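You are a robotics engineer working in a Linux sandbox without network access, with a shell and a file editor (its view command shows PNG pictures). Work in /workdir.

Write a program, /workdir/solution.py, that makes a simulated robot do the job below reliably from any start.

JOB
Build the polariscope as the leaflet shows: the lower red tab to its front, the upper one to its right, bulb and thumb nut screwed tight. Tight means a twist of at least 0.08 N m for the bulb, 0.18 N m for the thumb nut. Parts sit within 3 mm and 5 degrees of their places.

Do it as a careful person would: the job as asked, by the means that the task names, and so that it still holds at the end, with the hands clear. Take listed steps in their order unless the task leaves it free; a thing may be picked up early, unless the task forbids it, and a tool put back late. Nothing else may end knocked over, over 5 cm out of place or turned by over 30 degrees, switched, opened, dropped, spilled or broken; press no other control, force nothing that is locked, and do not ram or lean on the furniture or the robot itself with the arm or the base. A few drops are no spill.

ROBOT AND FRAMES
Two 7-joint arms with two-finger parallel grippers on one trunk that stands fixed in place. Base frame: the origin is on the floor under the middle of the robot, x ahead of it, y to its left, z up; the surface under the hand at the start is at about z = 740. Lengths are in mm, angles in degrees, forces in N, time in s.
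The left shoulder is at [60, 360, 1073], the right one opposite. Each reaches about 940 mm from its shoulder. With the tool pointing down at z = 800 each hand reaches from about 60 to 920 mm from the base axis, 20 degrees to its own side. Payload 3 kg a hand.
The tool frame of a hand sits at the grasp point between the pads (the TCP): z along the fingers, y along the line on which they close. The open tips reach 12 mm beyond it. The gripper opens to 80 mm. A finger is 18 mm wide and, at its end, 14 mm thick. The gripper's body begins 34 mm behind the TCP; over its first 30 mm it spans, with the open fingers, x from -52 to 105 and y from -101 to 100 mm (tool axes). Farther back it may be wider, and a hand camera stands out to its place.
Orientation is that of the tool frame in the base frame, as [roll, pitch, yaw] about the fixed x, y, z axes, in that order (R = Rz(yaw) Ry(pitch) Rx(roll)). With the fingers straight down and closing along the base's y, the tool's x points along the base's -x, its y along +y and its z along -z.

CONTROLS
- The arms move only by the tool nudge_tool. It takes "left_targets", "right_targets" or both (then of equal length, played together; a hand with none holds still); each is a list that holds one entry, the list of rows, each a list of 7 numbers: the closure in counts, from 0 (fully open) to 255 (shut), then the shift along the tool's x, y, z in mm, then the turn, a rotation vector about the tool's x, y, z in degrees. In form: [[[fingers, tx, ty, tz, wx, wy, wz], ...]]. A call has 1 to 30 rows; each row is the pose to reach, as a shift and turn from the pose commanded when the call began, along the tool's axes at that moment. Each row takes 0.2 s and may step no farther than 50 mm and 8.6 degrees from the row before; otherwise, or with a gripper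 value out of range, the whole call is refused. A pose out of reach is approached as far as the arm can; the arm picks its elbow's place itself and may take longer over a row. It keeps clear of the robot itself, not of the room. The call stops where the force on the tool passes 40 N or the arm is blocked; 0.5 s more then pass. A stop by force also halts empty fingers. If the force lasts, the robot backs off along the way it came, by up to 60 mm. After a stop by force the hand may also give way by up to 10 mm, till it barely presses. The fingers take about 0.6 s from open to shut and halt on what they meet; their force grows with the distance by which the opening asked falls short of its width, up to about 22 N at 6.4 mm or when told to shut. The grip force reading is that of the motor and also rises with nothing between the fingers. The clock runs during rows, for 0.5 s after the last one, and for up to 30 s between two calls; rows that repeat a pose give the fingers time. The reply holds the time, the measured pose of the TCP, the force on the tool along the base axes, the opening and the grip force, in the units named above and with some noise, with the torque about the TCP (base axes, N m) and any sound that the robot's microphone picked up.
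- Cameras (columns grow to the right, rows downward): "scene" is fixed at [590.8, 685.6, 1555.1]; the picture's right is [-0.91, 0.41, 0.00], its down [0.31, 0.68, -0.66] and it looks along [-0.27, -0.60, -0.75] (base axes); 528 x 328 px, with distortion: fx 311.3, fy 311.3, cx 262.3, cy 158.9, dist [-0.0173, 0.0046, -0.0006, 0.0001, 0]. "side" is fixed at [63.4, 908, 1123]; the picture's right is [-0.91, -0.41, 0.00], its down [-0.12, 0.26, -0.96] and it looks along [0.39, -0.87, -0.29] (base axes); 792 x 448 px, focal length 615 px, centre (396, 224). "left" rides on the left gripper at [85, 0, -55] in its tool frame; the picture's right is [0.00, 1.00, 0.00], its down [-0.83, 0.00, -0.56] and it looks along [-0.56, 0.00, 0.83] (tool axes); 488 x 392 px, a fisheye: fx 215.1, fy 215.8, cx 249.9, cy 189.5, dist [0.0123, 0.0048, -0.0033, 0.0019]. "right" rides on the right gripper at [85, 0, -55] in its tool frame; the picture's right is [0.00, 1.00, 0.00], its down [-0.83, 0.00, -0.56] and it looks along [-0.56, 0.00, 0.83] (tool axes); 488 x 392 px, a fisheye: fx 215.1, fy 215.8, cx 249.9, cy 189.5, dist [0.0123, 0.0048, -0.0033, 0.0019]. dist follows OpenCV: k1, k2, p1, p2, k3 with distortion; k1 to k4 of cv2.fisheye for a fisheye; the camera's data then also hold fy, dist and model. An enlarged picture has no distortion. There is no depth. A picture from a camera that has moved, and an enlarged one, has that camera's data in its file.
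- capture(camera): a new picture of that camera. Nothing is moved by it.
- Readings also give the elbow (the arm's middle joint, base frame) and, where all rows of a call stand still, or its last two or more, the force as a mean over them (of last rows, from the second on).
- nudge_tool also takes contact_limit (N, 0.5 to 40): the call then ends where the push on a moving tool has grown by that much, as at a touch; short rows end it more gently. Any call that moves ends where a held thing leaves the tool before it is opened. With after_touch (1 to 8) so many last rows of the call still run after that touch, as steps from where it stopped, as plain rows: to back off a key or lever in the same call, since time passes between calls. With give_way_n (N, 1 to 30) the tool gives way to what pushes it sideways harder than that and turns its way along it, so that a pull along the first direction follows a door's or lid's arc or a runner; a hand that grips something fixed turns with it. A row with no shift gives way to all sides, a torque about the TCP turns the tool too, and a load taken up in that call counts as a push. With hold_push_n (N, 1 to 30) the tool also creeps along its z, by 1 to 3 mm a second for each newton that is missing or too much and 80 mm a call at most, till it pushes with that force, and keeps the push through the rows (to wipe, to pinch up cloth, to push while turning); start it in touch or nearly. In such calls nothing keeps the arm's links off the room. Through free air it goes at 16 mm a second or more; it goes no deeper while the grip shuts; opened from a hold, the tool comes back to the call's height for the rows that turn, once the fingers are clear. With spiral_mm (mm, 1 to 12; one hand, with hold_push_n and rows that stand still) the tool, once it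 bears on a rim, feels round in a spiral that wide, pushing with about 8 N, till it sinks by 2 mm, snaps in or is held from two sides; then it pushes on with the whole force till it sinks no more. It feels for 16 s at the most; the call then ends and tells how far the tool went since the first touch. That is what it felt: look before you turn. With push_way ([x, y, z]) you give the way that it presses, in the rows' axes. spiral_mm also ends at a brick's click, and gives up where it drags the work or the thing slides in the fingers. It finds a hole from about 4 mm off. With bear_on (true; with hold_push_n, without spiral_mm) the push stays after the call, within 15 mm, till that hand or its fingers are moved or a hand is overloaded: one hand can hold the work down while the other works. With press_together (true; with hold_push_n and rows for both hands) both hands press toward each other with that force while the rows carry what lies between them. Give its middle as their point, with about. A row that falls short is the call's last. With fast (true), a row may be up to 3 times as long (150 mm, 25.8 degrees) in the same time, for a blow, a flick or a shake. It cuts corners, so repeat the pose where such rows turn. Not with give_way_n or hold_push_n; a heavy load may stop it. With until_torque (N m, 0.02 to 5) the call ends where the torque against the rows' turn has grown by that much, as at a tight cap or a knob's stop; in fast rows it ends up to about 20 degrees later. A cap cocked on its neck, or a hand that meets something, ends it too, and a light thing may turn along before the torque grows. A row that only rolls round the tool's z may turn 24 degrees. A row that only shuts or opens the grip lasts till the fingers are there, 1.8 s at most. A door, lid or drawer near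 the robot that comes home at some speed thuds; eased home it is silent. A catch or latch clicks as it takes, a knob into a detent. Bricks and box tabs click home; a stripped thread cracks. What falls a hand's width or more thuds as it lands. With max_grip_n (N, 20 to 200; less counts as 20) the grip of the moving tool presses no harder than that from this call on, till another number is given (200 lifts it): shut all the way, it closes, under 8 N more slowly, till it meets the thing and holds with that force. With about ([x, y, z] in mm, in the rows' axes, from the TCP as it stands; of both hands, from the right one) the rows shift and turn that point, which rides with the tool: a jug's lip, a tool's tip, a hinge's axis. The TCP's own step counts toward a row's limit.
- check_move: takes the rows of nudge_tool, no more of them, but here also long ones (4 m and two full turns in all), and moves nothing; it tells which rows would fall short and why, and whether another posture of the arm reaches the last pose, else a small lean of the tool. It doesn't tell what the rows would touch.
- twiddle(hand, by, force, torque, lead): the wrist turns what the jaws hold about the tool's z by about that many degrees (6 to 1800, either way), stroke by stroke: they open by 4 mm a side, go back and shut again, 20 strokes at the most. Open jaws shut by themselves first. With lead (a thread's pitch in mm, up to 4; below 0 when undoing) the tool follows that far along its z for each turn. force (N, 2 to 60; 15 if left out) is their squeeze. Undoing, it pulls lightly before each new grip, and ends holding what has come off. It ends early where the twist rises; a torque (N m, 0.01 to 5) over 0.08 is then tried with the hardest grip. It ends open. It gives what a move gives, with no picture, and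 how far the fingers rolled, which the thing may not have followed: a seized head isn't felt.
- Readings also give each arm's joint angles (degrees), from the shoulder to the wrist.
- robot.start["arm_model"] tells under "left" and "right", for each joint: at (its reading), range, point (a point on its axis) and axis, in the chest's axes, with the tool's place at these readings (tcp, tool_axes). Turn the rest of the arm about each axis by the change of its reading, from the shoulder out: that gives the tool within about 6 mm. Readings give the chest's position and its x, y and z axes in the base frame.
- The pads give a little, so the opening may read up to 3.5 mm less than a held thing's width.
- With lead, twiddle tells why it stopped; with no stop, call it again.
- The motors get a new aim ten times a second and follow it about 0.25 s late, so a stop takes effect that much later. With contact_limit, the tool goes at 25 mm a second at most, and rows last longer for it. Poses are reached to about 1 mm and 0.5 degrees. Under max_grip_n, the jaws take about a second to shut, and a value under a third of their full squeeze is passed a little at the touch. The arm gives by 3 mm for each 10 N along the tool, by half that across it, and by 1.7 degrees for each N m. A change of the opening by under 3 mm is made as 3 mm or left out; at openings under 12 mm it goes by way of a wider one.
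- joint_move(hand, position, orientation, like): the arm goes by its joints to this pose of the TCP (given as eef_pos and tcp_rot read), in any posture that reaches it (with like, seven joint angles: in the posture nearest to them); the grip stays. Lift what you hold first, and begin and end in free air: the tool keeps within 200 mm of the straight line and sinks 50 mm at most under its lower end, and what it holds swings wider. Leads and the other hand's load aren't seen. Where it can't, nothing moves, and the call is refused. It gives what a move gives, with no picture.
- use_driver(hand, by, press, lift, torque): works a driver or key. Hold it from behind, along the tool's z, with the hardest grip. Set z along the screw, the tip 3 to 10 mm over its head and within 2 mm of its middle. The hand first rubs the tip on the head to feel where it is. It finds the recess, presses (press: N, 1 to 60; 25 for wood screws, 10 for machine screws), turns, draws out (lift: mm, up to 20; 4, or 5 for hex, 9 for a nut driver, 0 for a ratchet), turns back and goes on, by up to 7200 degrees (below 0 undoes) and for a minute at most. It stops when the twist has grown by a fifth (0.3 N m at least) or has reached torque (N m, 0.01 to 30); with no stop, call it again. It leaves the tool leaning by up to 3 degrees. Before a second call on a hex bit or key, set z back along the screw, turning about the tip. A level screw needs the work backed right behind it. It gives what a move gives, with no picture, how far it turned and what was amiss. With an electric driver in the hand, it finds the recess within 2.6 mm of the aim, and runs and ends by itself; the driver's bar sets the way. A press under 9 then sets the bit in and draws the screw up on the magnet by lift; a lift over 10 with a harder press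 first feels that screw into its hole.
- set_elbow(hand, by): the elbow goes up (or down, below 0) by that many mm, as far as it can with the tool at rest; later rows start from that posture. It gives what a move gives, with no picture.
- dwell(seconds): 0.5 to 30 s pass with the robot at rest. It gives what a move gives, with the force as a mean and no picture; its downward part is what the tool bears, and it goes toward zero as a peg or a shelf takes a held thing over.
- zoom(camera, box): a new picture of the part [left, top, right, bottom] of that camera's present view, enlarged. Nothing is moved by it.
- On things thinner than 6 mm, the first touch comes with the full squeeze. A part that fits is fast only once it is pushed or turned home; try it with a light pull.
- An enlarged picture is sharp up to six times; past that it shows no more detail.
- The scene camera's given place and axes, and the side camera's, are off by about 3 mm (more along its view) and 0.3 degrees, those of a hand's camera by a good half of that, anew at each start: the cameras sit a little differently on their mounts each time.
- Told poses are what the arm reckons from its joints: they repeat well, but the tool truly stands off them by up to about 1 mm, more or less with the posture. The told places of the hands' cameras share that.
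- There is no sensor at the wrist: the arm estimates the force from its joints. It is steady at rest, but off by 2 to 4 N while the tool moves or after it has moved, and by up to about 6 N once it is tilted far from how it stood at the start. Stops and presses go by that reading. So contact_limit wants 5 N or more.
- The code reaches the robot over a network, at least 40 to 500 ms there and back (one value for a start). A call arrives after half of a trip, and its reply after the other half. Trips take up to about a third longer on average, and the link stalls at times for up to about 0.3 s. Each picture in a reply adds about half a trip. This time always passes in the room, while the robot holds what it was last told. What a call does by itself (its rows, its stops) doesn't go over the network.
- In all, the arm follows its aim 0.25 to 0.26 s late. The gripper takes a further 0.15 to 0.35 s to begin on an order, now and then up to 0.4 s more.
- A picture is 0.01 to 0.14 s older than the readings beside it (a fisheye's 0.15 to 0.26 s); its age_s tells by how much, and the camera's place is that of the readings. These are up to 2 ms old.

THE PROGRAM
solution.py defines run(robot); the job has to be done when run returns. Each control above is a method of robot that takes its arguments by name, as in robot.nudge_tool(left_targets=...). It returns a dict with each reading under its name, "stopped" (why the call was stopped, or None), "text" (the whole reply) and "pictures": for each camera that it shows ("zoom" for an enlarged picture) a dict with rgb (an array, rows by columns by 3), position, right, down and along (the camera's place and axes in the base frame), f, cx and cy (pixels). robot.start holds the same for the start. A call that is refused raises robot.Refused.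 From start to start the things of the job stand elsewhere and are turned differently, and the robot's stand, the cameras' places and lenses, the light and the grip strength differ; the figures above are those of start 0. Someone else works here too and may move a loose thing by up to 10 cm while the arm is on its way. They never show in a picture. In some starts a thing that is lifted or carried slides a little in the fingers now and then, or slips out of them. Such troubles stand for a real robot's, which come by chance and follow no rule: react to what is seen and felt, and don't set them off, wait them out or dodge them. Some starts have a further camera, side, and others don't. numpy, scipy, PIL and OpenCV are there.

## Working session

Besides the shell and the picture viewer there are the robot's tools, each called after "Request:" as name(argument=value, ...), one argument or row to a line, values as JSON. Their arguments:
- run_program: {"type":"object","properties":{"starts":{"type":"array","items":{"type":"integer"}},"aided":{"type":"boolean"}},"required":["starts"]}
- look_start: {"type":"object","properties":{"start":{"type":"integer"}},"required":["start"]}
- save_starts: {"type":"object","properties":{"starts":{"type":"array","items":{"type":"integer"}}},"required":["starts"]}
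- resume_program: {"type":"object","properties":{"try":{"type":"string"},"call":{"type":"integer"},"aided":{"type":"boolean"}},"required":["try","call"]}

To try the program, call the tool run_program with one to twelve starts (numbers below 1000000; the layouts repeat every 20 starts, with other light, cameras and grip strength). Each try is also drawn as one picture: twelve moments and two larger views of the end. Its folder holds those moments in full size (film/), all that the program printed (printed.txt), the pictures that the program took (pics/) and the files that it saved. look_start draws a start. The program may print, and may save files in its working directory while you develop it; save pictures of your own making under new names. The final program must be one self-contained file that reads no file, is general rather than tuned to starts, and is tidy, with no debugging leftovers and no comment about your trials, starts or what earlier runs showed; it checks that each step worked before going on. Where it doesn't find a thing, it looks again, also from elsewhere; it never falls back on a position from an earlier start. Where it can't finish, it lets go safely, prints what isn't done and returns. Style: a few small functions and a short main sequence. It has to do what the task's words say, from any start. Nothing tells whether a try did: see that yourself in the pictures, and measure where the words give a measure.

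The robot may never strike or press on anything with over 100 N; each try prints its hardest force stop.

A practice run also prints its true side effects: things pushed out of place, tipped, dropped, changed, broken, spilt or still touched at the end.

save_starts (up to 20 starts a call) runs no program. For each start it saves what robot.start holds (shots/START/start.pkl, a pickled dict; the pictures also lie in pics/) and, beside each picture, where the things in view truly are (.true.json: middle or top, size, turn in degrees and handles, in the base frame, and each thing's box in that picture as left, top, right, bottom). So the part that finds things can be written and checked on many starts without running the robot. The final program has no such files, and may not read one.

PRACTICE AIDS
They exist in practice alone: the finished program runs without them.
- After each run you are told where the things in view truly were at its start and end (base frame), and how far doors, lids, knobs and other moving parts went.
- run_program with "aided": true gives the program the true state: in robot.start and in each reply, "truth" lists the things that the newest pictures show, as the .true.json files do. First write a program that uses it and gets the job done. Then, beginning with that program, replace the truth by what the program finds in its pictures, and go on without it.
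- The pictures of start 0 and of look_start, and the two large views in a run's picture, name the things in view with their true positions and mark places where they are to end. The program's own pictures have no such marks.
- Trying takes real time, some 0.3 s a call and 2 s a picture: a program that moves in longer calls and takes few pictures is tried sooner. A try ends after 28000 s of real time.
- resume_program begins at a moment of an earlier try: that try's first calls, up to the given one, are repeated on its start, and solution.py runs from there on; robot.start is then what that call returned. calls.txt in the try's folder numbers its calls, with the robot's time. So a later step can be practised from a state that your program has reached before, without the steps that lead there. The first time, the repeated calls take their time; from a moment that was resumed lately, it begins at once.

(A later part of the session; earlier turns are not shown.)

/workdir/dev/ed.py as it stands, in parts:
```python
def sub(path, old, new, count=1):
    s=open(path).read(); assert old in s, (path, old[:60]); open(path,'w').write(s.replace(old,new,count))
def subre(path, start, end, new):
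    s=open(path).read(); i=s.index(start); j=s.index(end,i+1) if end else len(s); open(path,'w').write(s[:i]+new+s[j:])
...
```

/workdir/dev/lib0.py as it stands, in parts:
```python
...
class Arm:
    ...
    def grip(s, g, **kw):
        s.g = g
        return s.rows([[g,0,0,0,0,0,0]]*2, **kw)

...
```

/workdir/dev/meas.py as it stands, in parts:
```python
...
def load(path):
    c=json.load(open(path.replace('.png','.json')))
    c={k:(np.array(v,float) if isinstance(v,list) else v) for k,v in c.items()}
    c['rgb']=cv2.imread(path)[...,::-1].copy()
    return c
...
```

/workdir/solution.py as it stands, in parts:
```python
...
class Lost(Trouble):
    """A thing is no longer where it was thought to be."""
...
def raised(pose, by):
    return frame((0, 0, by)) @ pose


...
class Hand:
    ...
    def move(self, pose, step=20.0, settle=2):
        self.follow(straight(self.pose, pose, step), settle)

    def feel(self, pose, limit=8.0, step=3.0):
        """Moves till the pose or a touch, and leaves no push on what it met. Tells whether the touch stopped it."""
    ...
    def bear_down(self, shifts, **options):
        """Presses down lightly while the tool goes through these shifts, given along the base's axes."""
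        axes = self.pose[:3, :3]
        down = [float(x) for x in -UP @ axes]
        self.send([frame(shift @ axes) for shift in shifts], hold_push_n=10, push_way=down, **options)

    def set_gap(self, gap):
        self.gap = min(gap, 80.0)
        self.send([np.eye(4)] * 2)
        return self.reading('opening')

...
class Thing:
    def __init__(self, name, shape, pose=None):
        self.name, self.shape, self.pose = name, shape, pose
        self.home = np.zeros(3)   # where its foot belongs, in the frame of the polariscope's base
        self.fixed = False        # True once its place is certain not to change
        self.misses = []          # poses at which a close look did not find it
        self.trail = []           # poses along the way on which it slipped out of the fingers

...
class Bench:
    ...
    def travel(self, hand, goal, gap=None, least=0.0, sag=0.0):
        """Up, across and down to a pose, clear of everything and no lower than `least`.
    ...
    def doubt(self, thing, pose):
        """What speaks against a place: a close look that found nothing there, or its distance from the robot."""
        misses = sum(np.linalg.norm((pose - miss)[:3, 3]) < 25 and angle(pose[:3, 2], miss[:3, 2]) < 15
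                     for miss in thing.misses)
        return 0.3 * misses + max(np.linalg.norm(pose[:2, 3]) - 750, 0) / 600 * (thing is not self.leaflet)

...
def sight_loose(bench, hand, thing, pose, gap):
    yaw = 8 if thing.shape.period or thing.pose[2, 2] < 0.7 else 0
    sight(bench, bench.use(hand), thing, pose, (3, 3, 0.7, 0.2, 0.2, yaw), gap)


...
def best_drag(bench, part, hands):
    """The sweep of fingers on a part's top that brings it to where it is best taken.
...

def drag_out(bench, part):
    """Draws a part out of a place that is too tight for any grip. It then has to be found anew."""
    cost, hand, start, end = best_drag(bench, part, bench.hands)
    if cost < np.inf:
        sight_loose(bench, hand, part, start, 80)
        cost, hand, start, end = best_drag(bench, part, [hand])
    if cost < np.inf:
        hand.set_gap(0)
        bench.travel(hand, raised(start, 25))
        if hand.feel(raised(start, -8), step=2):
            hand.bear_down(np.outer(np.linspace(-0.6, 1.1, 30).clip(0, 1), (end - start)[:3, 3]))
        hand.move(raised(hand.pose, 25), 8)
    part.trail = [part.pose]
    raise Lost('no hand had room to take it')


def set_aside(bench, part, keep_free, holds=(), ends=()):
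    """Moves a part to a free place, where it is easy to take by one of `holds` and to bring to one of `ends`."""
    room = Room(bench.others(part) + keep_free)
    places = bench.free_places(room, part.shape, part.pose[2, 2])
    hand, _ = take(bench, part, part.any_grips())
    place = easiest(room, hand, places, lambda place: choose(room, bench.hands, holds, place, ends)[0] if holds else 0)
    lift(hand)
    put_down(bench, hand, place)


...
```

```bash
cd /workdir; for d in runs/0{3,4,5,6}*; do [ -f $d/printed.txt ] && ! grep -q DROPPED $d/printed.txt && grep "slipped" $d/printed.txt | sed "s#^#${d##*_} #"; done | sort -u | cut -d' ' -f2- | sort | uniq -c | sort -rn; python3 - <<'EOF'
from PIL import Image
import glob
ims=[]
for r in ('063_start147','063_start155'):
    im=Image.open(f'runs/{r}/film.png').convert('RGB'); ims.append(im.crop((0,600,1280,1000)))
o=Image.new('RGB',(1280,800)); o.paste(ims[0],(0,0)); o.paste(ims[1],(0,400)); o.save('/tmp/m63.png')
EOF
python3 dev/show.py t 063_start147 | sed -n '/install rod/,$p' | head -40; python3 dev/show.py t 063_start155 | sed -n '/install column/,$p' | head -40
```

```text
      6 magnifier: it slipped out of the fingers
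      5 stage: it slipped out of the fingers
      4 upper filter: it slipped out of the fingers
      3 lower filter: it slipped out of the fingers
      3 diffuser: it slipped out of the fingers
      2 filter arm: it slipped out of the fingers
      1 upper filter 4.1 True 4 calls; magnifier: it slipped out of the fingers
      1 thumb nut: it slipped out of the fingers
      1 lamp housing: it slipped out of the fingers
      1 column: it slipped out of the fingers
      1 bulb: it slipped out of the fingers
      1 bulb 5.6 True 4 calls; lamp housing 5.1 True 4 calls; diffuser 5.1 True 4 calls; lower filter 5.4 True 4 calls; stage 5.6 True 4 calls; rod 4.4 True 4 calls; column 5.0 True 4 calls; filter arm 4.7 True 4 calls; thumb nut 6.4 True 5 calls; upper filter: it slipped out of the fingers
#136 t306 install rod
  f54 #141 ROD s0.92 d[-0.4  0.  -0.7] r[-0.  0.  0.] 
  TROUBLE DROPPED
#159 t357 install rod
  f55 #162 RACK s0.82 d[-0.7  0.4 -0.3] r[ 0.  -0.   0.1] 
#167 t391 set_aside rod
  f57 #170 ROD s0.00 d[0. 0. 0.] r[ 0. -0. -0.] 
  f61 #170 ROD s0.00 d[0. 0. 0.] r[ 0. -0. -0.] 
  f62 #170 ROD s0.00 d[0. 0. 0.] r[ 0. -0. -0.] 
  f63 #170 ROD s0.00 d[0. 0. 0.] r[ 0. -0. -0.] 
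  TROUBLE the rod is not where it was
#181 t420 install rod
  TROUBLE no hand had room to take it
#193 t454 install rod
  TROUBLE no hand had room to take it
#205 t489 install rod
  TROUBLE no hand had room to take it
#215 t522 install rod
  f69 #218 ROD s0.21 d[ 1.5 -1.2 -0.2] r[ 0.2  0.3 -0. ] 
  TROUBLE the rod is not where it was
#231 t566 install rod
  TROUBLE no hand had room to take it
#244 t603 install rod
  TROUBLE no hand had room to take it
#254 t638 install rod
  TROUBLE no hand had room to take it
  f72 #257 RACK s0.83 d[-0.6  0.7 -0.2] r[0.  0.  0.1] 
#207 t481 install column
  f75 #210 COLUMN s0.87 d[ 0.5 -0.3 -0.5] r[-0.2 -0.   0.1] 
  TROUBLE DROPPED
#226 t522 install column
  TROUBLE it is not in sight
#238 t559 install column
  f82 #240 COLUMN s0.25 d[-1.   0.   0.4] r[-0.1  0.2  0.6] 
  TROUBLE the column is not where it was
#253 t606 install column
  f90 #257 COLUMN s0.45 d[ 0. -0.  0.] r[1.1 0.  0.1] 
  TROUBLE the column is not where it was
#267 t654 install column
  f99 #271 COLUMN s0.44 d[ 0. -0. -0.] r[ 0. -0.  0.] 
  TROUBLE the column is not where it was
#282 t700 install column
  f106 #286 COLUMN s0.35 d[-4.9  5.9 -2.2] r[-3.2  2.2 -0.6] 
  TROUBLE the column is not where it was
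#297 t746 install column
  TROUBLE no hand had room to take it
#307 t794 install column
  TROUBLE no hand had room to take it
#319 t843 install column
  TROUBLE no hand had room to take it
```

View /tmp/m63.png

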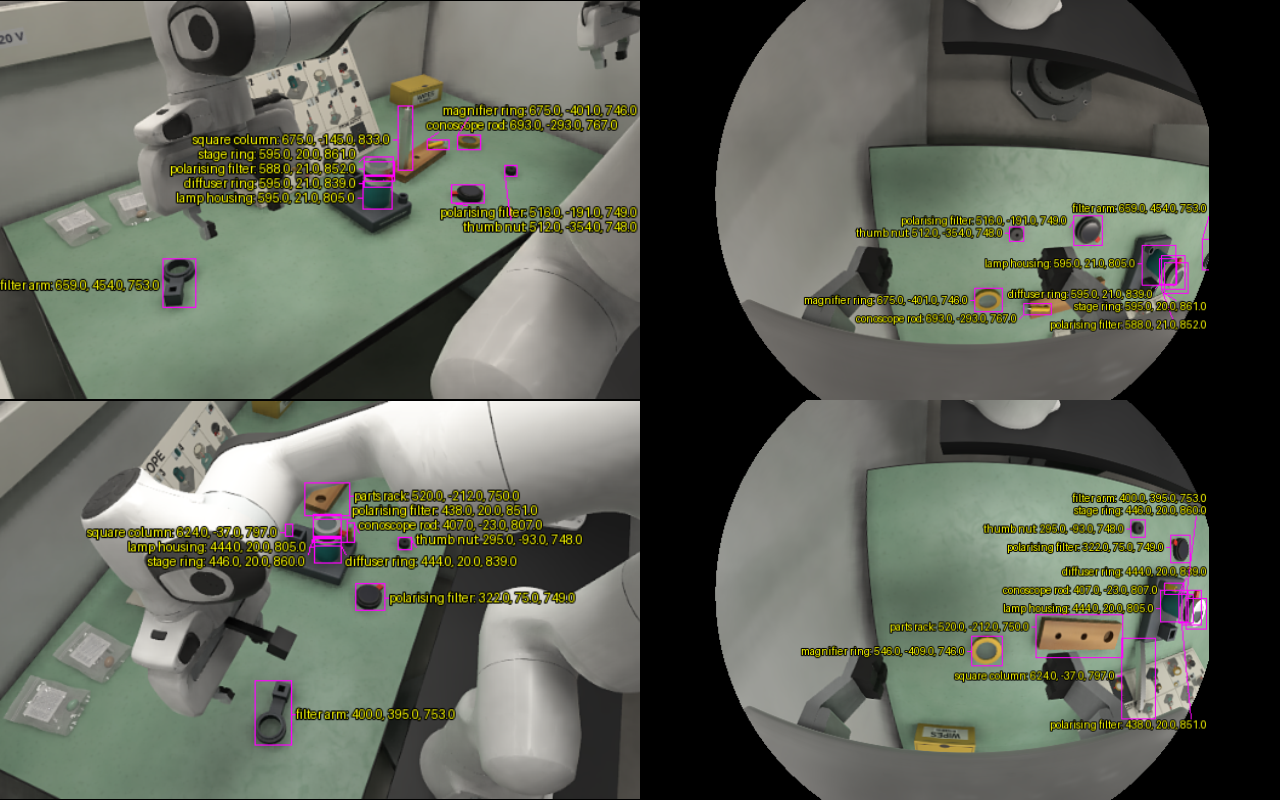

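```bash
cd /workdir; python3 - <<'EOF'
import pickle, numpy as np
np.set_printoptions(precision=2, suppress=True)
for r,name in (('063_start147','rod'),('063_start155','column'),('063_start161','rod')):
    print(r)
    for e in pickle.load(open(f'runs/{r}/log.pkl','rb')):
        if e['kind']=='survey':
            p=e['poses'][name]; print('  ',e['n'], None if p is None else (np.round(p[:3,3]), p[:3,2]))
EOF
cat dev/odd.py; sed -n '/^def colour_maps/,$p' src/c_vision.py
```

```text
063_start147
   15 (array([ 699., -267.,  746.]), array([ 0., -0.,  1.]))
   159 (array([ 667., -237.,  763.]), array([-0.17,  0.98, -0.04]))
   181 (array([ 736., -182.,  764.]), array([ 0.18, -0.98,  0.01]))
   193 (array([ 741., -262.,  761.]), array([-0.16,  0.99,  0.01]))
   205 (array([ 732., -189.,  753.]), array([-0.24,  0.97,  0.09]))
   215 (array([ 731., -169.,  771.]), array([ 0.18, -0.98,  0.01]))
   231 (array([ 742., -226.,  768.]), array([-0.21,  0.98,  0.07]))
   244 (array([ 729., -190.,  758.]), array([ 0.89, -0.46,  0.03]))
   254 (array([ 746., -238.,  765.]), array([-0.16,  0.99, -0.06]))
063_start155
   15 (array([ 525., -151.,  746.]), array([-0., -0.,  1.]))
   129 (array([ 526., -148.,  746.]), array([0., 0., 1.]))
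   226 None
   238 (array([ 528., -144.,  746.]), array([0., 0., 1.]))
   253 (array([606., -41., 740.]), array([-0., -0.,  1.]))
   267 (array([606., -41., 740.]), array([-0., -0.,  1.]))
   282 (array([625.,  66., 740.]), array([-0.,  0.,  1.]))
   297 (array([413., -27., 779.]), array([ 0.99, -0.01, -0.11]))
   307 (array([413., -27., 779.]), array([ 0.99, -0.01, -0.11]))
   319 (array([413., -27., 779.]), array([ 0.99, -0.01, -0.11]))
063_start161
   15 (array([ 523., -343.,  746.]), array([-0.,  0.,  1.]))
   131 (array([ 524., -344.,  746.]), array([-0.,  0.,  1.]))
   192 (array([ 523., -344.,  746.]), array([-0., -0.,  1.]))
   232 None
   244 (array([ 530., -281.,  767.]), array([-0.13, -0.99, -0.08]))
   260 (array([ 543., -210.,  740.]), array([-0., -0.,  1.]))
   272 (array([ 543., -210.,  740.]), array([-0., -0.,  1.]))
   284 (array([ 503., -315.,  764.]), array([0.14, 0.99, 0.  ]))
   294 (array([ 503., -315.,  764.]), array([0.14, 0.99, 0.  ]))
   306 (array([280., -50., 747.]), array([-0.03,  0.99,  0.14]))
   338 (array([ 511., -261.,  761.]), array([-0.13, -0.99, -0.03]))
from prop import *
for a in sys.argv[1:]:
    s,k=a.split(':'); d=last(s); b,V,p,tr=bench_at(d,int(k)); p.trail=[p.pose if p.pose is not None else upright((500,0,800))]
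    spots=table_top(V)[1]; t0=time.time()
    for way in ON_EDGE.get(p.shape,()): print(a,p.name,'edge',[(q[:3,3].round().tolist(),round(bearing(q[:3,2])),round(float(r),2)) for q,r in sightings(V,way,Room(b.others(p,b.leaflet)).bare(spots))],'%.1fs'%(time.time()-t0))
    print('  flat',[(q[:3,3].round().tolist(),round(float(r),2)) for q,r in sightings(V,p.shape,Room(b.others(p,b.leaflet)).bare(spots))])
    p.pose=None; b.survey(); print('  ->',None if p.pose is None else (p.pose[:3,3].round(),p.pose[:3,2].round(2)))
    ims=[]
    if p.pose is not None:
        for v in V:
            c=v.project(p.pose[None,:3,3])[0]
            if v.shows(c): ims.append(cv2.resize(cv2.getRectSubPix(overlay(v,[(p.shape,p.pose)],1.0),(240,240),tuple(map(float,c))),(400,400)))
        grid(ims,len(ims),'pics/sheet.png')
def colour_maps(rgb):
    """For each colour, where the picture has it. The green table serves as the white card."""
    image = cv2.GaussianBlur(rgb.astype(np.float32), (0, 0), 0.7) + 10
    red, green, blue = image.transpose(2, 0, 1)
    table = (green > 1.08 * red) & (green > 1.04 * blue) & (red > 0.65 * green)
    red, green, blue = np.log(image / np.median(image[table], 0)).transpose(2, 0, 1)
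    tint = np.dstack([green, red - green, blue - green])
    maps = {name: cv2.GaussianBlur(cv2.inRange(tint, *limits).astype(np.float32) / 255, (0, 0), 1.0)
            for name, limits in COLOURS.items()}
    return {**maps, 'ground': np.minimum(maps['table'] + maps['wood'] + maps['dark'] / 2, 1)}


def likeness(view, shape, poses, ground):
    """For each pose, how well the shape's marks show their colours, with `ground` in place of the table's."""
    rating = view.shows(view.project(poses[:, :3, 3])).astype(float)
    for colour, points in shape.marks.items():
        live, image = rating > 0.15, view.colours[ground if colour == 'table' else colour]
        rating[live] *= view.pick(image, placed(poses[live], points)).mean(1)
        rating[~live] = 0
    return rating ** (1 / len(shape.marks))


def stances(spots):
    """Upright poses from rows of x, y, z and yaw."""
    return displaced(np.eye(4), np.c_[spots[:, :3], np.zeros((len(spots), 2)), spots[:, 3]])


def table_top(views):
    """The extent of the table top, and the points on it that something hides from one of the views, or rings round."""
    xs, ys = np.arange(180, 1000, 6.0), np.arange(-750, 750, 6.0)
    spots = lattice(xs, ys, [TABLE])
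    bare = np.array([view.pick(view.colours['table'], spots + 5 * UP) > 0.6 for view in views])
    shown = np.array([view.shows(view.project(spots)) for view in views])
    covered = binary_closing((shown & ~bare).any(0).reshape(len(xs), len(ys)), iterations=4).ravel()
    patches = label(binary_opening(bare.any(0).reshape(len(xs), len(ys)), iterations=2))[0].ravel()
    extent = Delaunay(spots[patches == np.bincount(patches[patches > 0]).argmax(), :2][::7])
    return extent, spots[covered & (extent.find_simplex(spots[:, :2]) >= 0)]


def sightings(views, shape, spots, room=None):
    """Where over these spots the shape may be: a few poses, each with a rating up to 2.
    It is sought on the table or, given a room, leaning or lying on the things in that."""
    def rate(rows):
        poses = room.resting(shape, rows) if room else stances(rows) @ shape.lie
        each = np.array([likeness(view, shape, poses, 'ground' if room else 'table') for view in views])
        second, best = np.sort(each, 0)[-2:]
        return best - (0.5 if room else 0.1) * (best - second), poses, each

    yaws = np.arange(0, shape.period or 1, 20.0)
    rows = np.c_[np.repeat(spots, len(yaws), 0), np.tile(yaws, len(spots))]
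    around = lattice([-4, -2, 0, 2, 4], [-4, -2, 0, 2, 4], [0], np.arange(-12, 13, 3) if shape.period else [0])
    merit, found = rate(rows)[0], []
    for _ in range(5):
        best = rows[merit.argmax()]
        merit[np.linalg.norm(rows[:, :2] - best[:2], axis=1) < 15] = -1
        for _ in range(3):
            best = best + around[rate(best + around)[0].argmax()]
        (rating,), (pose,), each = rate(best[None])
        clearest, support = [views[i] for i in np.argsort(-each[:, 0])], 0.6
        if room:
            pose, support = fit_freely(clearest[:3], shape, raised(pose, -3))
        elif shape is not LEAFLET:
            pose, support = fit(clearest[:1], shape, pose, (2, 2, 0, 0, 0, 4 * bool(shape.period)), frame(best[:3]))
        found.append((pose, rating + support))
    return found
```

```bash
cd /workdir/dev; python3 - <<'EOF'
from ed import *
subre(F, 'def drag_out(', 'def set_aside(', '''def drag_out(bench, part):
    """Draws a part out of a place that is too tight for any grip. It then has to be found anew."""
    cost, hand, start, end = best_drag(bench, part, bench.hands)
    if cost < np.inf:
        sight_loose(bench, hand, part, start, 80)
        cost, hand, start, end = best_drag(bench, part, [hand])
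    if cost == np.inf:
        part.misses.append(part.pose)
        raise Lost('no hand has room to take it')
    hand.set_gap(0)
    bench.travel(hand, raised(start, 25))
    if hand.feel(raised(start, -8), step=2):
        hand.bear_down(np.outer(np.linspace(-0.6, 1.1, 30).clip(0, 1), (end - start)[:3, 3]))
    hand.move(raised(hand.pose, 25), 8)
    part.trail = [part.pose]
    raise Lost('it had to be dragged clear')


''')
sub(E, "# poses at which a close look did not find it", "# poses at which it was sought in vain")
sub(E, "What speaks against a place: a close look that found nothing there, or its distance from the robot.", "What speaks against a place: that the thing was sought there in vain, or its distance from the robot.")
EOF
cd ..; sh dev/build.sh final; wc -l solution.py; awk 'length>120{print "long: "FNR}' solution.py; python3 -m pyflakes solution.py 2>&1 | head; python3 - <<'EOF'
import ast, re, collections
src=open('/workdir/solution.py').read(); t=ast.parse(src)
words=collections.Counter(re.findall(r'[A-Za-z_]\w*', src))
names=[n.name for n in ast.walk(t) if isinstance(n,(ast.FunctionDef,ast.ClassDef))]+[x.id for n in t.body if isinstance(n,ast.Assign) for g in n.targets for x in ast.walk(g) if isinstance(x,ast.Name)]+[a.asname or a.name for n in t.body if isinstance(n,(ast.Import,ast.ImportFrom)) for a in n.names]
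print('used once:', [n for n in names if words[n]<2])
for f in ast.walk(t):
    if isinstance(f,ast.FunctionDef):
        st={x.id for x in ast.walk(f) if isinstance(x,ast.Name) and isinstance(x.ctx,ast.Store)}|{a.arg for a in f.args.args}
        ld={x.id for x in ast.walk(f) if isinstance(x,ast.Name) and isinstance(x.ctx,ast.Load)}
        if st-ld-{'_','self'}: print(f.name, st-ld-{'_','self'})
print('longest', sorted([(f.end_lineno-f.lineno+1,f.name) for f in ast.walk(t) if isinstance(f,ast.FunctionDef)])[-5:])
EOF
grep -n -i "open(\|pickle\|truth\|trial\|earlier\|debug\|todo" solution.py; sed -n '1,/^def colour_maps/p' src/c_vision.py
```

```text
1631 solution.py
python3.13: No module named pyflakes
used once: ['run']
edges {'eye'}
longest [(20, 'travel'), (26, 'refine'), (26, 'sightings'), (27, 'clearing'), (29, 'screw')]


# ---------------------------------------------------------------- seeing

def unblocked(eye, points, blockers):
    """Which of the points show from `eye` past these shapes, each given with its pose."""
    rays = points[:, None] + unit(eye - points)[:, None] * np.geomspace(0.6, 140, 56)[:, None]
    seen = np.ones(len(points), bool)
    for shape, pose in blockers:
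        seen[seen] = ~shape.contains(apply(np.linalg.inv(pose), rays[seen])).any(1)
    return seen


class View:
    """A picture without distortion, the pose of its camera and what may block the sight."""

    def __init__(self, picture, camera, blockers=()):
        self.rgb, self.camera, self.blockers = picture['rgb'], camera, list(blockers)
        self.focal, self.centre = picture['f'], np.array([picture['cx'], picture['cy']])
        self.size = np.array(self.rgb.shape[1::-1])
        self.tones = cv2.GaussianBlur(16 * np.sqrt(self.rgb.astype(np.float32) + 8), (0, 0), 0.8)
        dx, dy = (cv2.Sobel(self.tones, -1, *order) / 8 for order in ((1, 0), (0, 1)))
        xx, xy, yy = (dx * dx).sum(-1), (dx * dy).sum(-1), (dy * dy).sum(-1)
        self.grain = cv2.GaussianBlur(np.dstack([xx - yy, 2 * xy]) / (xx + yy + 16)[..., None], (0, 0), 1.2)

    def project(self, points):
        local = (points - self.camera[:3, 3]) @ self.camera[:3, :3]
        return self.centre + self.focal * local[..., :2] / np.maximum(local[..., 2:], 1)

    def shows(self, pixels, border=4):
        return ((pixels > border) & (pixels < self.size - 1 - border)).all(-1)

    def pick(self, image, points):
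        """The values of an image of this view at these points; 0 outside the picture."""
        pixels = self.project(points)
        cells = np.clip(np.rint(pixels), 0, self.size - 1).astype(np.int32)
        values = image[cells[..., 1], cells[..., 0]]
        values[~self.shows(pixels, 0)] = 0
        return values

    def visible_edges(self, shape, pose):
        """Those edge points of the shape that show, and their normals in the picture."""
        edges = shape.edges(between(pose, self.camera)[:3, 3])
        points = apply(pose, edges[:, :3])
        pixels = self.project(points)
        normals = unit(self.project(apply(pose, edges[:, :3] + 0.1 * edges[:, 3:])) - pixels)[:, ::-1] * (1, -1)
        seen = self.shows(pixels) & unblocked(self.camera[:3, 3], points, [(shape, pose)] + self.blockers)
        return edges[seen, :3], normals[seen]

    def nearest_edges(self, pixels, normals, reach):
        """How far along each normal the picture has an edge, and how strong that is."""
        steps = np.arange(-reach - 1, reach + 1.01, 0.5)
        across = pixels[:, None] + steps[:, None] * normals[:, None]
        sideways = (normals[:, ::-1] * (1, -1))[:, None]
        profile = np.mean([cv2.remap(self.tones, (across + k * sideways).astype(np.float32), None, cv2.INTER_LINEAR,
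                                     borderMode=cv2.BORDER_REPLICATE) for k in (-2, -1, 0, 1, 2)], 0)
        slope = np.linalg.norm(profile[:, 2:] - profile[:, :-2], axis=-1)
        before, here, after = slope[:, :-2], slope[:, 1:-1], slope[:, 2:]
        merit = np.minimum(here, 20) * np.exp(-1.4 * (steps[2:-2] / reach) ** 2) * (here >= np.maximum(before, after))
        best = np.arange(len(pixels)), merit.argmax(1)
        shift = 0.25 * (before - after)[best] / np.minimum((before - 2 * here + after)[best], -1e-6)
        return steps[2:-2][best[1]] + np.clip(shift, -0.25, 0.25), here[best] * (merit[best] > 0)


def displaced(pivot, changes):
    """Motions by each change (a shift and a turn) in the frame of `pivot`."""
    motions = np.tile(np.eye(4), (len(changes), 1, 1))
    motions[:, :3, :3] = Rotation.from_rotvec(np.radians(changes[:, 3:])).as_matrix()
    motions[:, :3, 3] = changes[:, :3]
    return pivot @ motions @ np.linalg.inv(pivot)


def placed(poses, points):
    return points @ poses[:, :3, :3].transpose(0, 2, 1) + poses[:, None, :3, 3]


def likely_changes(views, shape, pose, pivot, spread, count=3):
    """Of many random changes to the pose, a few distinct ones that lay its edges along the pictures'."""
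    edges = [view.visible_edges(shape, pose) for view in views]
    draws = np.random.default_rng(0).normal(size=(2500, 6)) * np.linspace(0, 1.5, 2500)[:, None] ** 0.5
    poses = displaced(pivot, draws * spread) @ pose
    merit = np.zeros(len(draws))
    for view, (points, normals) in zip(views, edges):
        points, normals = points[::2], normals[::2]
        doubled = np.c_[normals[:, 0] ** 2 - normals[:, 1] ** 2, 2 * normals[:, 0] * normals[:, 1]]
        merit += (view.pick(view.grain, placed(poses, points)) * doubled).sum((1, 2))
    probes = views[0].project(placed(poses, shape.skin[::len(shape.skin) // 12 + 1]))
    chosen = []
    for _ in range(count):
        best = merit.argmax()
        chosen.append(draws[best] * spread)
        merit[np.linalg.norm(probes - probes[best], axis=-1).mean(1) < 3] = -np.inf
    return chosen


def refine(views, shape, pose, pivot, spread, change):
    """Least squares on the edges. Gives the change to the pose and the share of edges found."""
    support, stiffness = 0.0, 2 / spread ** 2
    for reach in (5, 4, 3, 2, 2):
        poses = displaced(pivot, change + np.vstack([np.zeros(6), 0.01 * np.eye(6)])) @ pose
        if reach in (5, 3):
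            edges = [view.visible_edges(shape, poses[0]) for view in views]
        rows = []
        for view, (points, normals) in zip(views, edges):
            if len(points):
                pixels = view.project(placed(poses, points))
                slopes = 100 * ((pixels[1:] - pixels[0]) * normals).sum(-1).T
                rows.append(np.c_[slopes, np.transpose(view.nearest_edges(pixels[0], normals, reach))])
        if sum(map(len, rows)) < 20:
            return change, 0.0
        rows = np.vstack(rows)
        slopes, gaps, strength = rows[:, :6], rows[:, 6], rows[:, 7]
        step = np.zeros(6)
        for _ in range(4):
            miss = gaps - slopes @ step
            weight = (strength > 2.5) * np.minimum(strength, 15) / 15 / (1 + (miss / (0.25 * reach)) ** 2)
            step = np.linalg.solve(slopes.T @ (slopes * weight[:, None]) + np.diag(stiffness),
                                   slopes.T @ (weight * gaps) - stiffness * change)
        change = change + step
        support = np.mean(np.clip((strength - 1.5) / 3, 0, 1) * np.exp(-0.5 * ((gaps - slopes @ step) / 0.8) ** 2))
    return change, support


def fit(views, shape, pose, spread, pivot=None):
    """The pose near `pose` at which the shape's edges match the pictures, and how well they do.
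    `spread` is the doubt in shift and turn along the axes of `pivot`."""
    pivot = frame(pose[:3, 3]) if pivot is None else pivot
    spread = np.maximum(spread, 0.01)
    tries = [refine(views, shape, pose, pivot, spread, change)
             for change in likely_changes(views, shape, pose, pivot, spread)]
    change, support = max(tries, key=lambda t: t[1] - 0.002 * np.sum((t[0] / spread) ** 2))
    return displaced(pivot, change[None])[0] @ pose, support


def fit_freely(views, shape, pose):
    """The same for a shape that may lean any way."""
    for scale in (1, 0.6, 0.3):
        pose, support = fit(views, shape, pose, np.full(6, 4 * scale), frame(apply(pose, shape.skin.mean(0))))
    return pose, support


COLOURS = {  # least and most brightness, redness and blueness, as log ratios to the table's
    'table': ((-0.8, -0.08, -0.06), (0.35, 0.10, 0.07)), 'dark': ((-3.0, 0.05, 0.05), (-0.05, 0.26, 0.25)),
    'pale': ((-0.2, 0.10, 0.02), (1.0, 0.27, 0.22)), 'glass': ((-0.6, -0.02, 0.045), (0.3, 0.13, 0.20)),
    'red': ((-2.0, 0.45, -0.15), (0.5, 3.0, 0.25)), 'teal': ((-1.5, -2.0, 0.03), (0.4, -0.08, 0.30)),
    'wood': ((-0.9, 0.24, -0.30), (0.3, 0.60, 0.0)), 'yellow': ((-1.0, 0.12, -3.0), (1.0, 0.55, -0.2)),
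    'grey': ((-3.0, 0.07, 0.03), (1.0, 0.27, 0.25)), 'white': ((-0.15, 0.13, 0.02), (1.0, 0.27, 0.16))}


def colour_maps(rgb):
```

```bash
cd /workdir; cp solution.py /tmp/final_064.py; rm -rf /tmp/src_064; cp -r src /tmp/src_064; md5sum solution.py; tail -n 9 solution.py; ls runs/061_start161
```

```text
6c5307477ea347044556cd5c60f8d419  solution.py

def run(robot):
    bench = Bench(robot)
    parts = leaflet_steps(bench.base)
    bench.things += parts
    done = list(takewhile(lambda part: persist(bench, install, part), parts)) if persist(bench, prepare) else []
    persist(bench, finish)
    if len(done) < len(parts):
        print('Not done:', ', '.join(part.name for part in parts if part not in done or not part.fixed))
calls.txt
film
film.png
log.pkl
pics
printed.txt
solution.py
```

Request:
run_program(
  starts=[162,163,164,165,166,167,168,169,170,171],
)

```text
start 162: the program ran to its end; ended at 692 s after 315 calls; force stops 0; side effects: none; picture: runs/064_start162/film.png
truly, at the start (base frame, mm): lamp housing middle [653.0, 8.0, 771.0], turned -174.0 degrees; diffuser ring middle [435.0, 276.0, 749.0], turned 65.0 degrees; polarising filter middle [594.0, 299.0, 749.0], turned 65.0 degrees; stage ring middle [613.0, 126.0, 746.0], turned 96.0 degrees; conoscope rod middle [624.0, -289.0, 779.0], turned -87.0 degrees; square column middle [617.0, -164.0, 833.0], turned -87.0 degrees; filter arm middle [620.0, 404.0, 753.0], turned -78.0 degrees; polarising filter middle [363.0, 109.0, 749.0], turned -82.0 degrees; magnifier ring middle [352.0, -27.0, 746.0], turned 84.0 degrees; bulb middle [452.0, -143.0, 753.0], turned -101.0 degrees; thumb nut middle [549.0, -268.0, 748.0], turned -155.0 degrees; parts rack middle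 [620.0, -229.0, 750.0], turned -87.0 degrees; leaflet middle [811.0, -63.0, 873.0], turned -93.0 degrees; sample bag middle [842.0, 365.0, 750.0], turned -96.0 degrees; polariscope base middle [520.0, -30.0, 775.0], turned -90.0 degrees; sample bag middle [850.0, 490.0, 750.0], turned -83.0 degrees
truly, at the end (base frame, mm): lamp housing middle [495.0, -30.0, 805.0], turned -175.0 degrees; diffuser ring middle [495.0, -29.0, 839.0], turned 35.0 degrees; polarising filter middle [489.0, -30.0, 851.0], turned -90.0 degrees; stage ring middle [495.0, -30.0, 861.0], turned 81.0 degrees; conoscope rod middle [458.0, -73.0, 807.0], turned -74.0 degrees; square column middle [564.0, -30.0, 861.0], turned -90.0 degrees; filter arm middle [521.0, -30.0, 928.0], turned -90.0 degrees; polarising filter middle [494.0, -36.0, 936.0], turned 0.0 degrees; magnifier ring middle [494.0, -30.0, 945.0], turned 84.0 degrees; bulb middle [495.0, -30.0, 801.0], turned -51.0 degrees; thumb nut middle [563.0, -30.0, 950.0], turned 40.0 degrees; parts rack middle [620.0, -229.0, 750.0], turned -87.0 degrees

start 163: the program ran to its end; ended at 698 s after 299 calls; force stops 0; side effects: none; picture: runs/064_start163/film.png
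truly, at the start (base frame, mm): lamp housing middle [712.0, 78.0, 771.0], turned -90.0 degrees; diffuser ring middle [686.0, 216.0, 749.0], turned -24.0 degrees; polarising filter middle [644.0, -10.0, 749.0], turned 173.0 degrees; stage ring middle [443.0, 200.0, 746.0], turned 118.0 degrees; conoscope rod middle [596.0, -425.0, 779.0], turned -74.0 degrees; square column middle [560.0, -305.0, 833.0], turned -74.0 degrees; filter arm middle [342.0, 196.0, 753.0], turned -160.0 degrees; polarising filter middle [539.0, 30.0, 749.0], turned -58.0 degrees; magnifier ring middle [397.0, -419.0, 746.0], turned 168.0 degrees; bulb middle [579.0, -368.0, 772.0], turned -74.0 degrees; thumb nut middle [458.0, -492.0, 748.0], turned -70.0 degrees; parts rack middle [579.0, -368.0, 750.0], turned -74.0 degrees; polariscope base middle [520.0, -130.0, 775.0], turned -90.0 degrees
truly, at the end (base frame, mm): lamp housing middle [495.0, -131.0, 805.0], turned -105.0 degrees; diffuser ring middle [494.0, -131.0, 839.0], turned -54.0 degrees; polarising filter middle [494.0, -136.0, 936.0], turned 0.0 degrees; stage ring middle [495.0, -131.0, 861.0], turned 103.0 degrees; conoscope rod middle [457.0, -173.0, 807.0], turned 15.0 degrees; square column middle [564.0, -130.0, 861.0], turned -90.0 degrees; filter arm middle [521.0, -130.0, 928.0], turned -90.0 degrees; polarising filter middle [488.0, -131.0, 851.0], turned -90.0 degrees; magnifier ring middle [494.0, -130.0, 945.0], turned -147.0 degrees; bulb middle [495.0, -130.0, 801.0], turned -12.0 degrees; thumb nut middle [563.0, -130.0, 950.0], turned 149.0 degrees; parts rack middle [579.0, -368.0, 750.0], turned -74.0 degrees; polariscope base middle [520.0, -130.0, 775.0], turned -90.0 degrees
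filter arm: the filter arm is not where it was

start 164: the program ran to its end; ended at 701 s after 285 calls; force stops 0; side effects: none; picture: runs/064_start164/film.png
truly, at the start (base frame, mm): lamp housing middle [476.0, -46.0, 771.0], turned 176.0 degrees; diffuser ring middle [418.0, 226.0, 749.0], turned -155.0 degrees; polarising filter middle [508.0, 70.0, 749.0], turned 87.0 degrees; stage ring middle [610.0, 89.0, 746.0], turned -4.0 degrees; conoscope rod middle [646.0, -332.0, 779.0], turned -73.0 degrees; square column middle [609.0, -212.0, 833.0], turned -73.0 degrees; filter arm middle [629.0, 235.0, 753.0], turned -47.0 degrees; polarising filter middle [479.0, -134.0, 749.0], turned -86.0 degrees; magnifier ring middle [678.0, -474.0, 746.0], turned -129.0 degrees; bulb middle [628.0, -274.0, 772.0], turned -73.0 degrees; thumb nut middle [573.0, -500.0, 748.0], turned -2.0 degrees; parts rack middle [628.0, -274.0, 750.0], turned -73.0 degrees; polariscope base middle [620.0, -80.0, 775.0], turned -90.0 degrees; leaflet middle [857.0, -99.0, 873.0], turned -81.0 degrees; sample bag middle [942.0, 315.0, 750.0], turned -96.0 degrees
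truly, at the end (base frame, mm): lamp housing middle [595.0, -80.0, 805.0], turned 176.0 degrees; diffuser ring middle [595.0, -79.0, 839.0], turned 175.0 degrees; polarising filter middle [594.0, -87.0, 936.0], turned -1.0 degrees; stage ring middle [595.0, -79.0, 860.0], turned -19.0 degrees; conoscope rod middle [557.0, -124.0, 807.0], turned 15.0 degrees; square column middle [664.0, -81.0, 861.0], turned -90.0 degrees; filter arm middle [621.0, -80.0, 928.0], turned -90.0 degrees; polarising filter middle [589.0, -80.0, 851.0], turned -90.0 degrees; magnifier ring middle [594.0, -80.0, 945.0], turned -84.0 degrees; bulb middle [595.0, -81.0, 801.0], turned -11.0 degrees; thumb nut middle [663.0, -81.0, 950.0], turned -150.0 degrees; parts rack middle [628.0, -274.0, 750.0], turned -73.0 degrees

start 165: the program ran to its end; ended at 822 s after 347 calls; force stops 0; side effects: none; picture: runs/064_start165/film.png
truly, at the start (base frame, mm): lamp housing middle [713.0, 253.0, 771.0], turned 137.0 degrees; diffuser ring middle [485.0, 263.0, 749.0], turned 115.0 degrees; polarising filter middle [540.0, 146.0, 749.0], turned 166.0 degrees; stage ring middle [405.0, 46.0, 746.0], turned -72.0 degrees; conoscope rod middle [615.0, -324.0, 779.0], turned -82.0 degrees; square column middle [597.0, -201.0, 833.0], turned -82.0 degrees; filter arm middle [625.0, 428.0, 753.0], turned 119.0 degrees; polarising filter middle [367.0, -137.0, 749.0], turned -114.0 degrees; magnifier ring middle [425.0, -389.0, 746.0], turned -61.0 degrees; bulb middle [637.0, -126.0, 753.0], turned 25.0 degrees; thumb nut middle [422.0, -294.0, 748.0], turned 14.0 degrees; parts rack middle [606.0, -265.0, 750.0], turned -82.0 degrees; polariscope base middle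 [570.0, -30.0, 775.0], turned -90.0 degrees; leaflet middle [844.0, -113.0, 873.0], turned -91.0 degrees
truly, at the end (base frame, mm): lamp housing middle [545.0, -30.0, 805.0], turned 108.0 degrees; diffuser ring middle [545.0, -30.0, 839.0], turned 84.0 degrees; polarising filter middle [543.0, -36.0, 936.0], turned -1.0 degrees; stage ring middle [546.0, -30.0, 860.0], turned -72.0 degrees; conoscope rod middle [508.0, -73.0, 807.0], turned 16.0 degrees; square column middle [614.0, -30.0, 861.0], turned -90.0 degrees; filter arm middle [570.0, -30.0, 928.0], turned -90.0 degrees; polarising filter middle [539.0, -30.0, 851.0], turned -90.0 degrees; magnifier ring middle [543.0, -30.0, 945.0], turned -31.0 degrees; bulb middle [545.0, -30.0, 801.0], turned -13.0 degrees; thumb nut middle [613.0, -30.0, 950.0], turned -163.0 degrees; parts rack middle [607.0, -264.0, 750.0], turned -82.0 degrees

start 166: the program ran to its end; ended at 969 s after 424 calls; force stops 0; side effects: none; picture: runs/064_start166/film.png
truly, at the start (base frame, mm): lamp housing middle [660.0, 167.0, 771.0], turned -17.0 degrees; diffuser ring middle [669.0, 258.0, 749.0], turned -161.0 degrees; polarising filter middle [508.0, 163.0, 749.0], turned -108.0 degrees; stage ring middle [550.0, 306.0, 746.0], turned -87.0 degrees; conoscope rod middle [601.0, -224.0, 779.0], turned -103.0 degrees; square column middle [629.0, -102.0, 833.0], turned -103.0 degrees; filter arm middle [702.0, 360.0, 753.0], turned 74.0 degrees; polarising filter middle [417.0, -39.0, 749.0], turned -141.0 degrees; magnifier ring middle [734.0, -253.0, 746.0], turned -28.0 degrees; bulb middle [614.0, -166.0, 772.0], turned -103.0 degrees; thumb nut middle [483.0, -360.0, 748.0],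 turned 137.0 degrees; polariscope base middle [620.0, 20.0, 775.0], turned -90.0 degrees; leaflet middle [856.0, 67.0, 873.0], turned -90.0 degrees; parts rack middle [614.0, -166.0, 750.0], turned -103.0 degrees
truly, at the end (base frame, mm): lamp housing middle [595.0, 19.0, 805.0], turned 56.0 degrees; diffuser ring middle [595.0, 20.0, 839.0], turned -177.0 degrees; polarising filter middle [593.0, 14.0, 936.0], turned 0.0 degrees; stage ring middle [595.0, 20.0, 860.0], turned -116.0 degrees; conoscope rod middle [558.0, -24.0, 807.0], turned -60.0 degrees; square column middle [664.0, 20.0, 861.0], turned -90.0 degrees; filter arm middle [621.0, 20.0, 928.0], turned -90.0 degrees; polarising filter middle [589.0, 20.0, 851.0], turned -92.0 degrees; magnifier ring middle [594.0, 20.0, 945.0], turned 4.0 degrees; bulb middle [595.0, 20.0, 801.0], turned 3.0 degrees; thumb nut middle [663.0, 20.0, 950.0], turned -22.0 degrees
lamp housing: it slipped out of the fingers
lower filter: it slipped out of the fingers
upper filter: it slipped out of the fingers
magnifier: the magnifier is not where it was

start 167: the program ran to its end; ended at 622 s after 281 calls; force stops 0; side effects: none; picture: runs/064_start167/film.png
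truly, at the start (base frame, mm): lamp housing middle [439.0, -50.0, 771.0], turned -48.0 degrees; diffuser ring middle [679.0, 177.0, 749.0], turned 159.0 degrees; polarising filter middle [447.0, 180.0, 749.0], turned -164.0 degrees; stage ring middle [438.0, 356.0, 746.0], turned -101.0 degrees; conoscope rod middle [698.0, -267.0, 779.0], turned -79.0 degrees; square column middle [675.0, -144.0, 833.0], turned -79.0 degrees; filter arm middle [659.0, 454.0, 753.0], turned 58.0 degrees; polarising filter middle [516.0, -191.0, 749.0], turned 142.0 degrees; magnifier ring middle [675.0, -401.0, 746.0], turned 43.0 degrees; bulb middle [687.0, -208.0, 772.0], turned -79.0 degrees; thumb nut middle [512.0, -354.0, 748.0], turned 1.0 degrees; polariscope base middle [620.0, 20.0, 775.0], turned -90.0 degrees; parts rack middle [687.0, -208.0, 750.0], turned -79.0 degrees; leaflet middle [879.0, 6.0, 873.0], turned -84.0 degrees
truly, at the end (base frame, mm): lamp housing middle [594.0, 20.0, 805.0], turned -63.0 degrees; diffuser ring middle [594.0, 20.0, 839.0], turned 143.0 degrees; polarising filter middle [588.0, 20.0, 851.0], turned -90.0 degrees; stage ring middle [594.0, 20.0, 860.0], turned -131.0 degrees; conoscope rod middle [557.0, -24.0, 807.0], turned 15.0 degrees; square column middle [664.0, 20.0, 861.0], turned -90.0 degrees; filter arm middle [621.0, 20.0, 928.0], turned -90.0 degrees; polarising filter middle [594.0, 14.0, 936.0], turned 0.0 degrees; magnifier ring middle [594.0, 20.0, 945.0], turned 73.0 degrees; bulb middle [595.0, 20.0, 801.0], turned -11.0 degrees; thumb nut middle [663.0, 20.0, 950.0], turned -159.0 degrees

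start 168: the program ran to its end; ended at 795 s after 321 calls; force stops 0; side effects: none; picture: runs/064_start168/film.png
truly, at the start (base frame, mm): lamp housing middle [614.0, 248.0, 771.0], turned -109.0 degrees; diffuser ring middle [371.0, 107.0, 749.0], turned 4.0 degrees; polarising filter middle [518.0, 201.0, 749.0], turned 9.0 degrees; stage ring middle [641.0, 139.0, 746.0], turned 91.0 degrees; conoscope rod middle [600.0, -275.0, 779.0], turned -90.0 degrees; square column middle [600.0, -150.0, 833.0], turned -90.0 degrees; filter arm middle [404.0, 313.0, 753.0], turned -104.0 degrees; polarising filter middle [607.0, -392.0, 749.0], turned 162.0 degrees; magnifier ring middle [405.0, -360.0, 746.0], turned 151.0 degrees; bulb middle [519.0, -123.0, 753.0], turned -137.0 degrees; thumb nut middle [485.0, -240.0, 748.0], turned 78.0 degrees; parts rack middle [600.0, -215.0, 750.0], turned -90.0 degrees; polariscope base middle [570.0, 20.0, 775.0], turned -90.0 degrees; leaflet middle [817.0, 8.0, 873.0], turned -83.0 degrees; sample bag middle [892.0, 415.0, 750.0], turned -96.0 degrees
truly, at the end (base frame, mm): lamp housing middle [544.0, 20.0, 805.0], turned -124.0 degrees; diffuser ring middle [544.0, 20.0, 839.0], turned 19.0 degrees; polarising filter middle [544.0, 15.0, 936.0], turned 0.0 degrees; stage ring middle [545.0, 20.0, 861.0], turned 31.0 degrees; conoscope rod middle [508.0, -23.0, 807.0], turned -75.0 degrees; square column middle [614.0, 20.0, 861.0], turned -90.0 degrees; filter arm middle [571.0, 20.0, 928.0], turned -90.0 degrees; polarising filter middle [538.0, 20.0, 852.0], turned -90.0 degrees; magnifier ring middle [544.0, 21.0, 945.0], turned -164.0 degrees; bulb middle [545.0, 20.0, 801.0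], turned 3.0 degrees; thumb nut middle [613.0, 20.0, 950.0], turned -97.0 degrees; parts rack middle [600.0, -215.0, 750.0], turned -90.0 degrees

start 169: the program ran to its end; ended at 623 s after 283 calls; force stops 0; side effects: none; picture: runs/064_start169/film.png
truly, at the start (base frame, mm): lamp housing middle [648.0, 297.0, 771.0], turned 130.0 degrees; diffuser ring middle [385.0, 283.0, 749.0], turned 68.0 degrees; polarising filter middle [379.0, 42.0, 749.0], turned -59.0 degrees; stage ring middle [506.0, 100.0, 746.0], turned 32.0 degrees; conoscope rod middle [530.0, -271.0, 779.0], turned -66.0 degrees; square column middle [479.0, -157.0, 833.0], turned -66.0 degrees; filter arm middle [527.0, 308.0, 753.0], turned 164.0 degrees; polarising filter middle [346.0, -59.0, 749.0], turned 175.0 degrees; magnifier ring middle [630.0, -318.0, 746.0], turned -39.0 degrees; bulb middle [505.0, -216.0, 772.0], turned -66.0 degrees; thumb nut middle [434.0, -440.0, 748.0], turned 176.0 degrees; leaflet middle [748.0, -28.0, 873.0], turned -88.0 degrees; parts rack middle [505.0, -216.0, 750.0], turned -66.0 degrees; polariscope base middle [520.0, -30.0, 775.0], turned -90.0 degrees; sample bag middle [842.0, 365.0, 750.0], turned -96.0 degrees
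truly, at the end (base frame, mm): lamp housing middle [493.0, -31.0, 805.0], turned 85.0 degrees; diffuser ring middle [493.0, -30.0, 839.0], turned 38.0 degrees; polarising filter middle [487.0, -30.0, 851.0], turned -91.0 degrees; stage ring middle [493.0, -30.0, 860.0], turned 47.0 degrees; conoscope rod middle [457.0, -73.0, 807.0], turned 15.0 degrees; square column middle [563.0, -31.0, 861.0], turned -90.0 degrees; filter arm middle [520.0, -31.0, 928.0], turned -90.0 degrees; polarising filter middle [493.0, -36.0, 936.0], turned 0.0 degrees; magnifier ring middle [493.0, -30.0, 945.0], turned -9.0 degrees; bulb middle [494.0, -30.0, 801.0], turned -86.0 degrees; thumb nut middle [562.0, -31.0, 950.0], turned 30.0 degrees; parts rack middle [505.0, -216.0, 750.0], turned -66.0 degrees

start 170: the program ran to its end; ended at 829 s after 339 calls; force stops 0; side effects: none; picture: runs/064_start170/film.png
truly, at the start (base frame, mm): lamp housing middle [549.0, 50.0, 771.0], turned 33.0 degrees; diffuser ring middle [477.0, 195.0, 749.0], turned -11.0 degrees; polarising filter middle [350.0, -26.0, 749.0], turned 43.0 degrees; stage ring middle [313.0, 197.0, 746.0], turned 91.0 degrees; conoscope rod middle [549.0, -372.0, 779.0], turned -91.0 degrees; square column middle [552.0, -247.0, 833.0], turned -91.0 degrees; filter arm middle [539.0, 309.0, 753.0], turned 83.0 degrees; polarising filter middle [416.0, -201.0, 749.0], turned 161.0 degrees; magnifier ring middle [353.0, -383.0, 746.0], turned 12.0 degrees; bulb middle [543.0, -191.0, 753.0], turned -94.0 degrees; thumb nut middle [439.0, -398.0, 748.0], turned -34.0 degrees; leaflet middle [798.0, -103.0, 873.0], turned -86.0 degrees; parts rack middle [550.0, -312.0, 750.0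], turned -91.0 degrees; polariscope base middle [520.0, -80.0, 775.0], turned -90.0 degrees; sample bag middle [842.0, 315.0, 750.0], turned -96.0 degrees
truly, at the end (base frame, mm): lamp housing middle [494.0, -81.0, 805.0], turned 19.0 degrees; diffuser ring middle [493.0, -81.0, 839.0], turned -40.0 degrees; polarising filter middle [493.0, -87.0, 936.0], turned -1.0 degrees; stage ring middle [493.0, -81.0, 860.0], turned 62.0 degrees; conoscope rod middle [457.0, -124.0, 807.0], turned 15.0 degrees; square column middle [563.0, -80.0, 861.0], turned -90.0 degrees; filter arm middle [520.0, -81.0, 928.0], turned -90.0 degrees; polarising filter middle [487.0, -81.0, 851.0], turned -89.0 degrees; magnifier ring middle [493.0, -80.0, 945.0], turned 42.0 degrees; bulb middle [494.0, -81.0, 801.0], turned 79.0 degrees; thumb nut middle [562.0, -80.0, 950.0], turned 163.0 degrees; parts rack middle [551.0, -312.0, 750.0], turned -91.0 degrees

start 171: the program ran to its end; ended at 739 s after 314 calls; force stops 0; side effects: none; picture: runs/064_start171/film.png
truly, at the start (base frame, mm): lamp housing middle [507.0, 212.0, 771.0], turned -116.0 degrees; diffuser ring middle [592.0, 95.0, 749.0], turned 68.0 degrees; polarising filter middle [340.0, 94.0, 749.0], turned 8.0 degrees; stage ring middle [398.0, 225.0, 746.0], turned 48.0 degrees; conoscope rod middle [613.0, -346.0, 779.0], turned -84.0 degrees; square column middle [600.0, -222.0, 833.0], turned -84.0 degrees; filter arm middle [646.0, 216.0, 753.0], turned 94.0 degrees; polarising filter middle [503.0, -366.0, 749.0], turned 81.0 degrees; magnifier ring middle [321.0, -205.0, 746.0], turned 135.0 degrees; bulb middle [537.0, -150.0, 753.0], turned -93.0 degrees; thumb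 nut middle [438.0, -217.0, 748.0], turned 109.0 degrees; polariscope base middle [520.0, -30.0, 775.0], turned -90.0 degrees; parts rack middle [607.0, -286.0, 750.0], turned -84.0 degrees; leaflet middle [788.0, -147.0, 873.0], turned -83.0 degrees; sample bag middle [842.0, 365.0, 750.0], turned -96.0 degrees
truly, at the end (base frame, mm): lamp housing middle [494.0, -30.0, 805.0], turned -147.0 degrees; diffuser ring middle [494.0, -30.0, 839.0], turned 82.0 degrees; polarising filter middle [488.0, -30.0, 851.0], turned -90.0 degrees; stage ring middle [494.0, -29.0, 860.0], turned 18.0 degrees; conoscope rod middle [457.0, -73.0, 807.0], turned 14.0 degrees; square column middle [564.0, -30.0, 861.0], turned -90.0 degrees; filter arm middle [521.0, -30.0, 928.0], turned -91.0 degrees; polarising filter middle [494.0, -36.0, 936.0], turned -1.0 degrees; magnifier ring middle [495.0, -29.0, 946.0], turned 150.0 degrees; bulb middle [495.0, -30.0, 801.0], turned -49.0 degrees; thumb nut middle [563.0, -30.0, 950.0], turned -64.0 degrees; parts rack middle [607.0, -286.0, 750.0], turned -84.0 degrees
```

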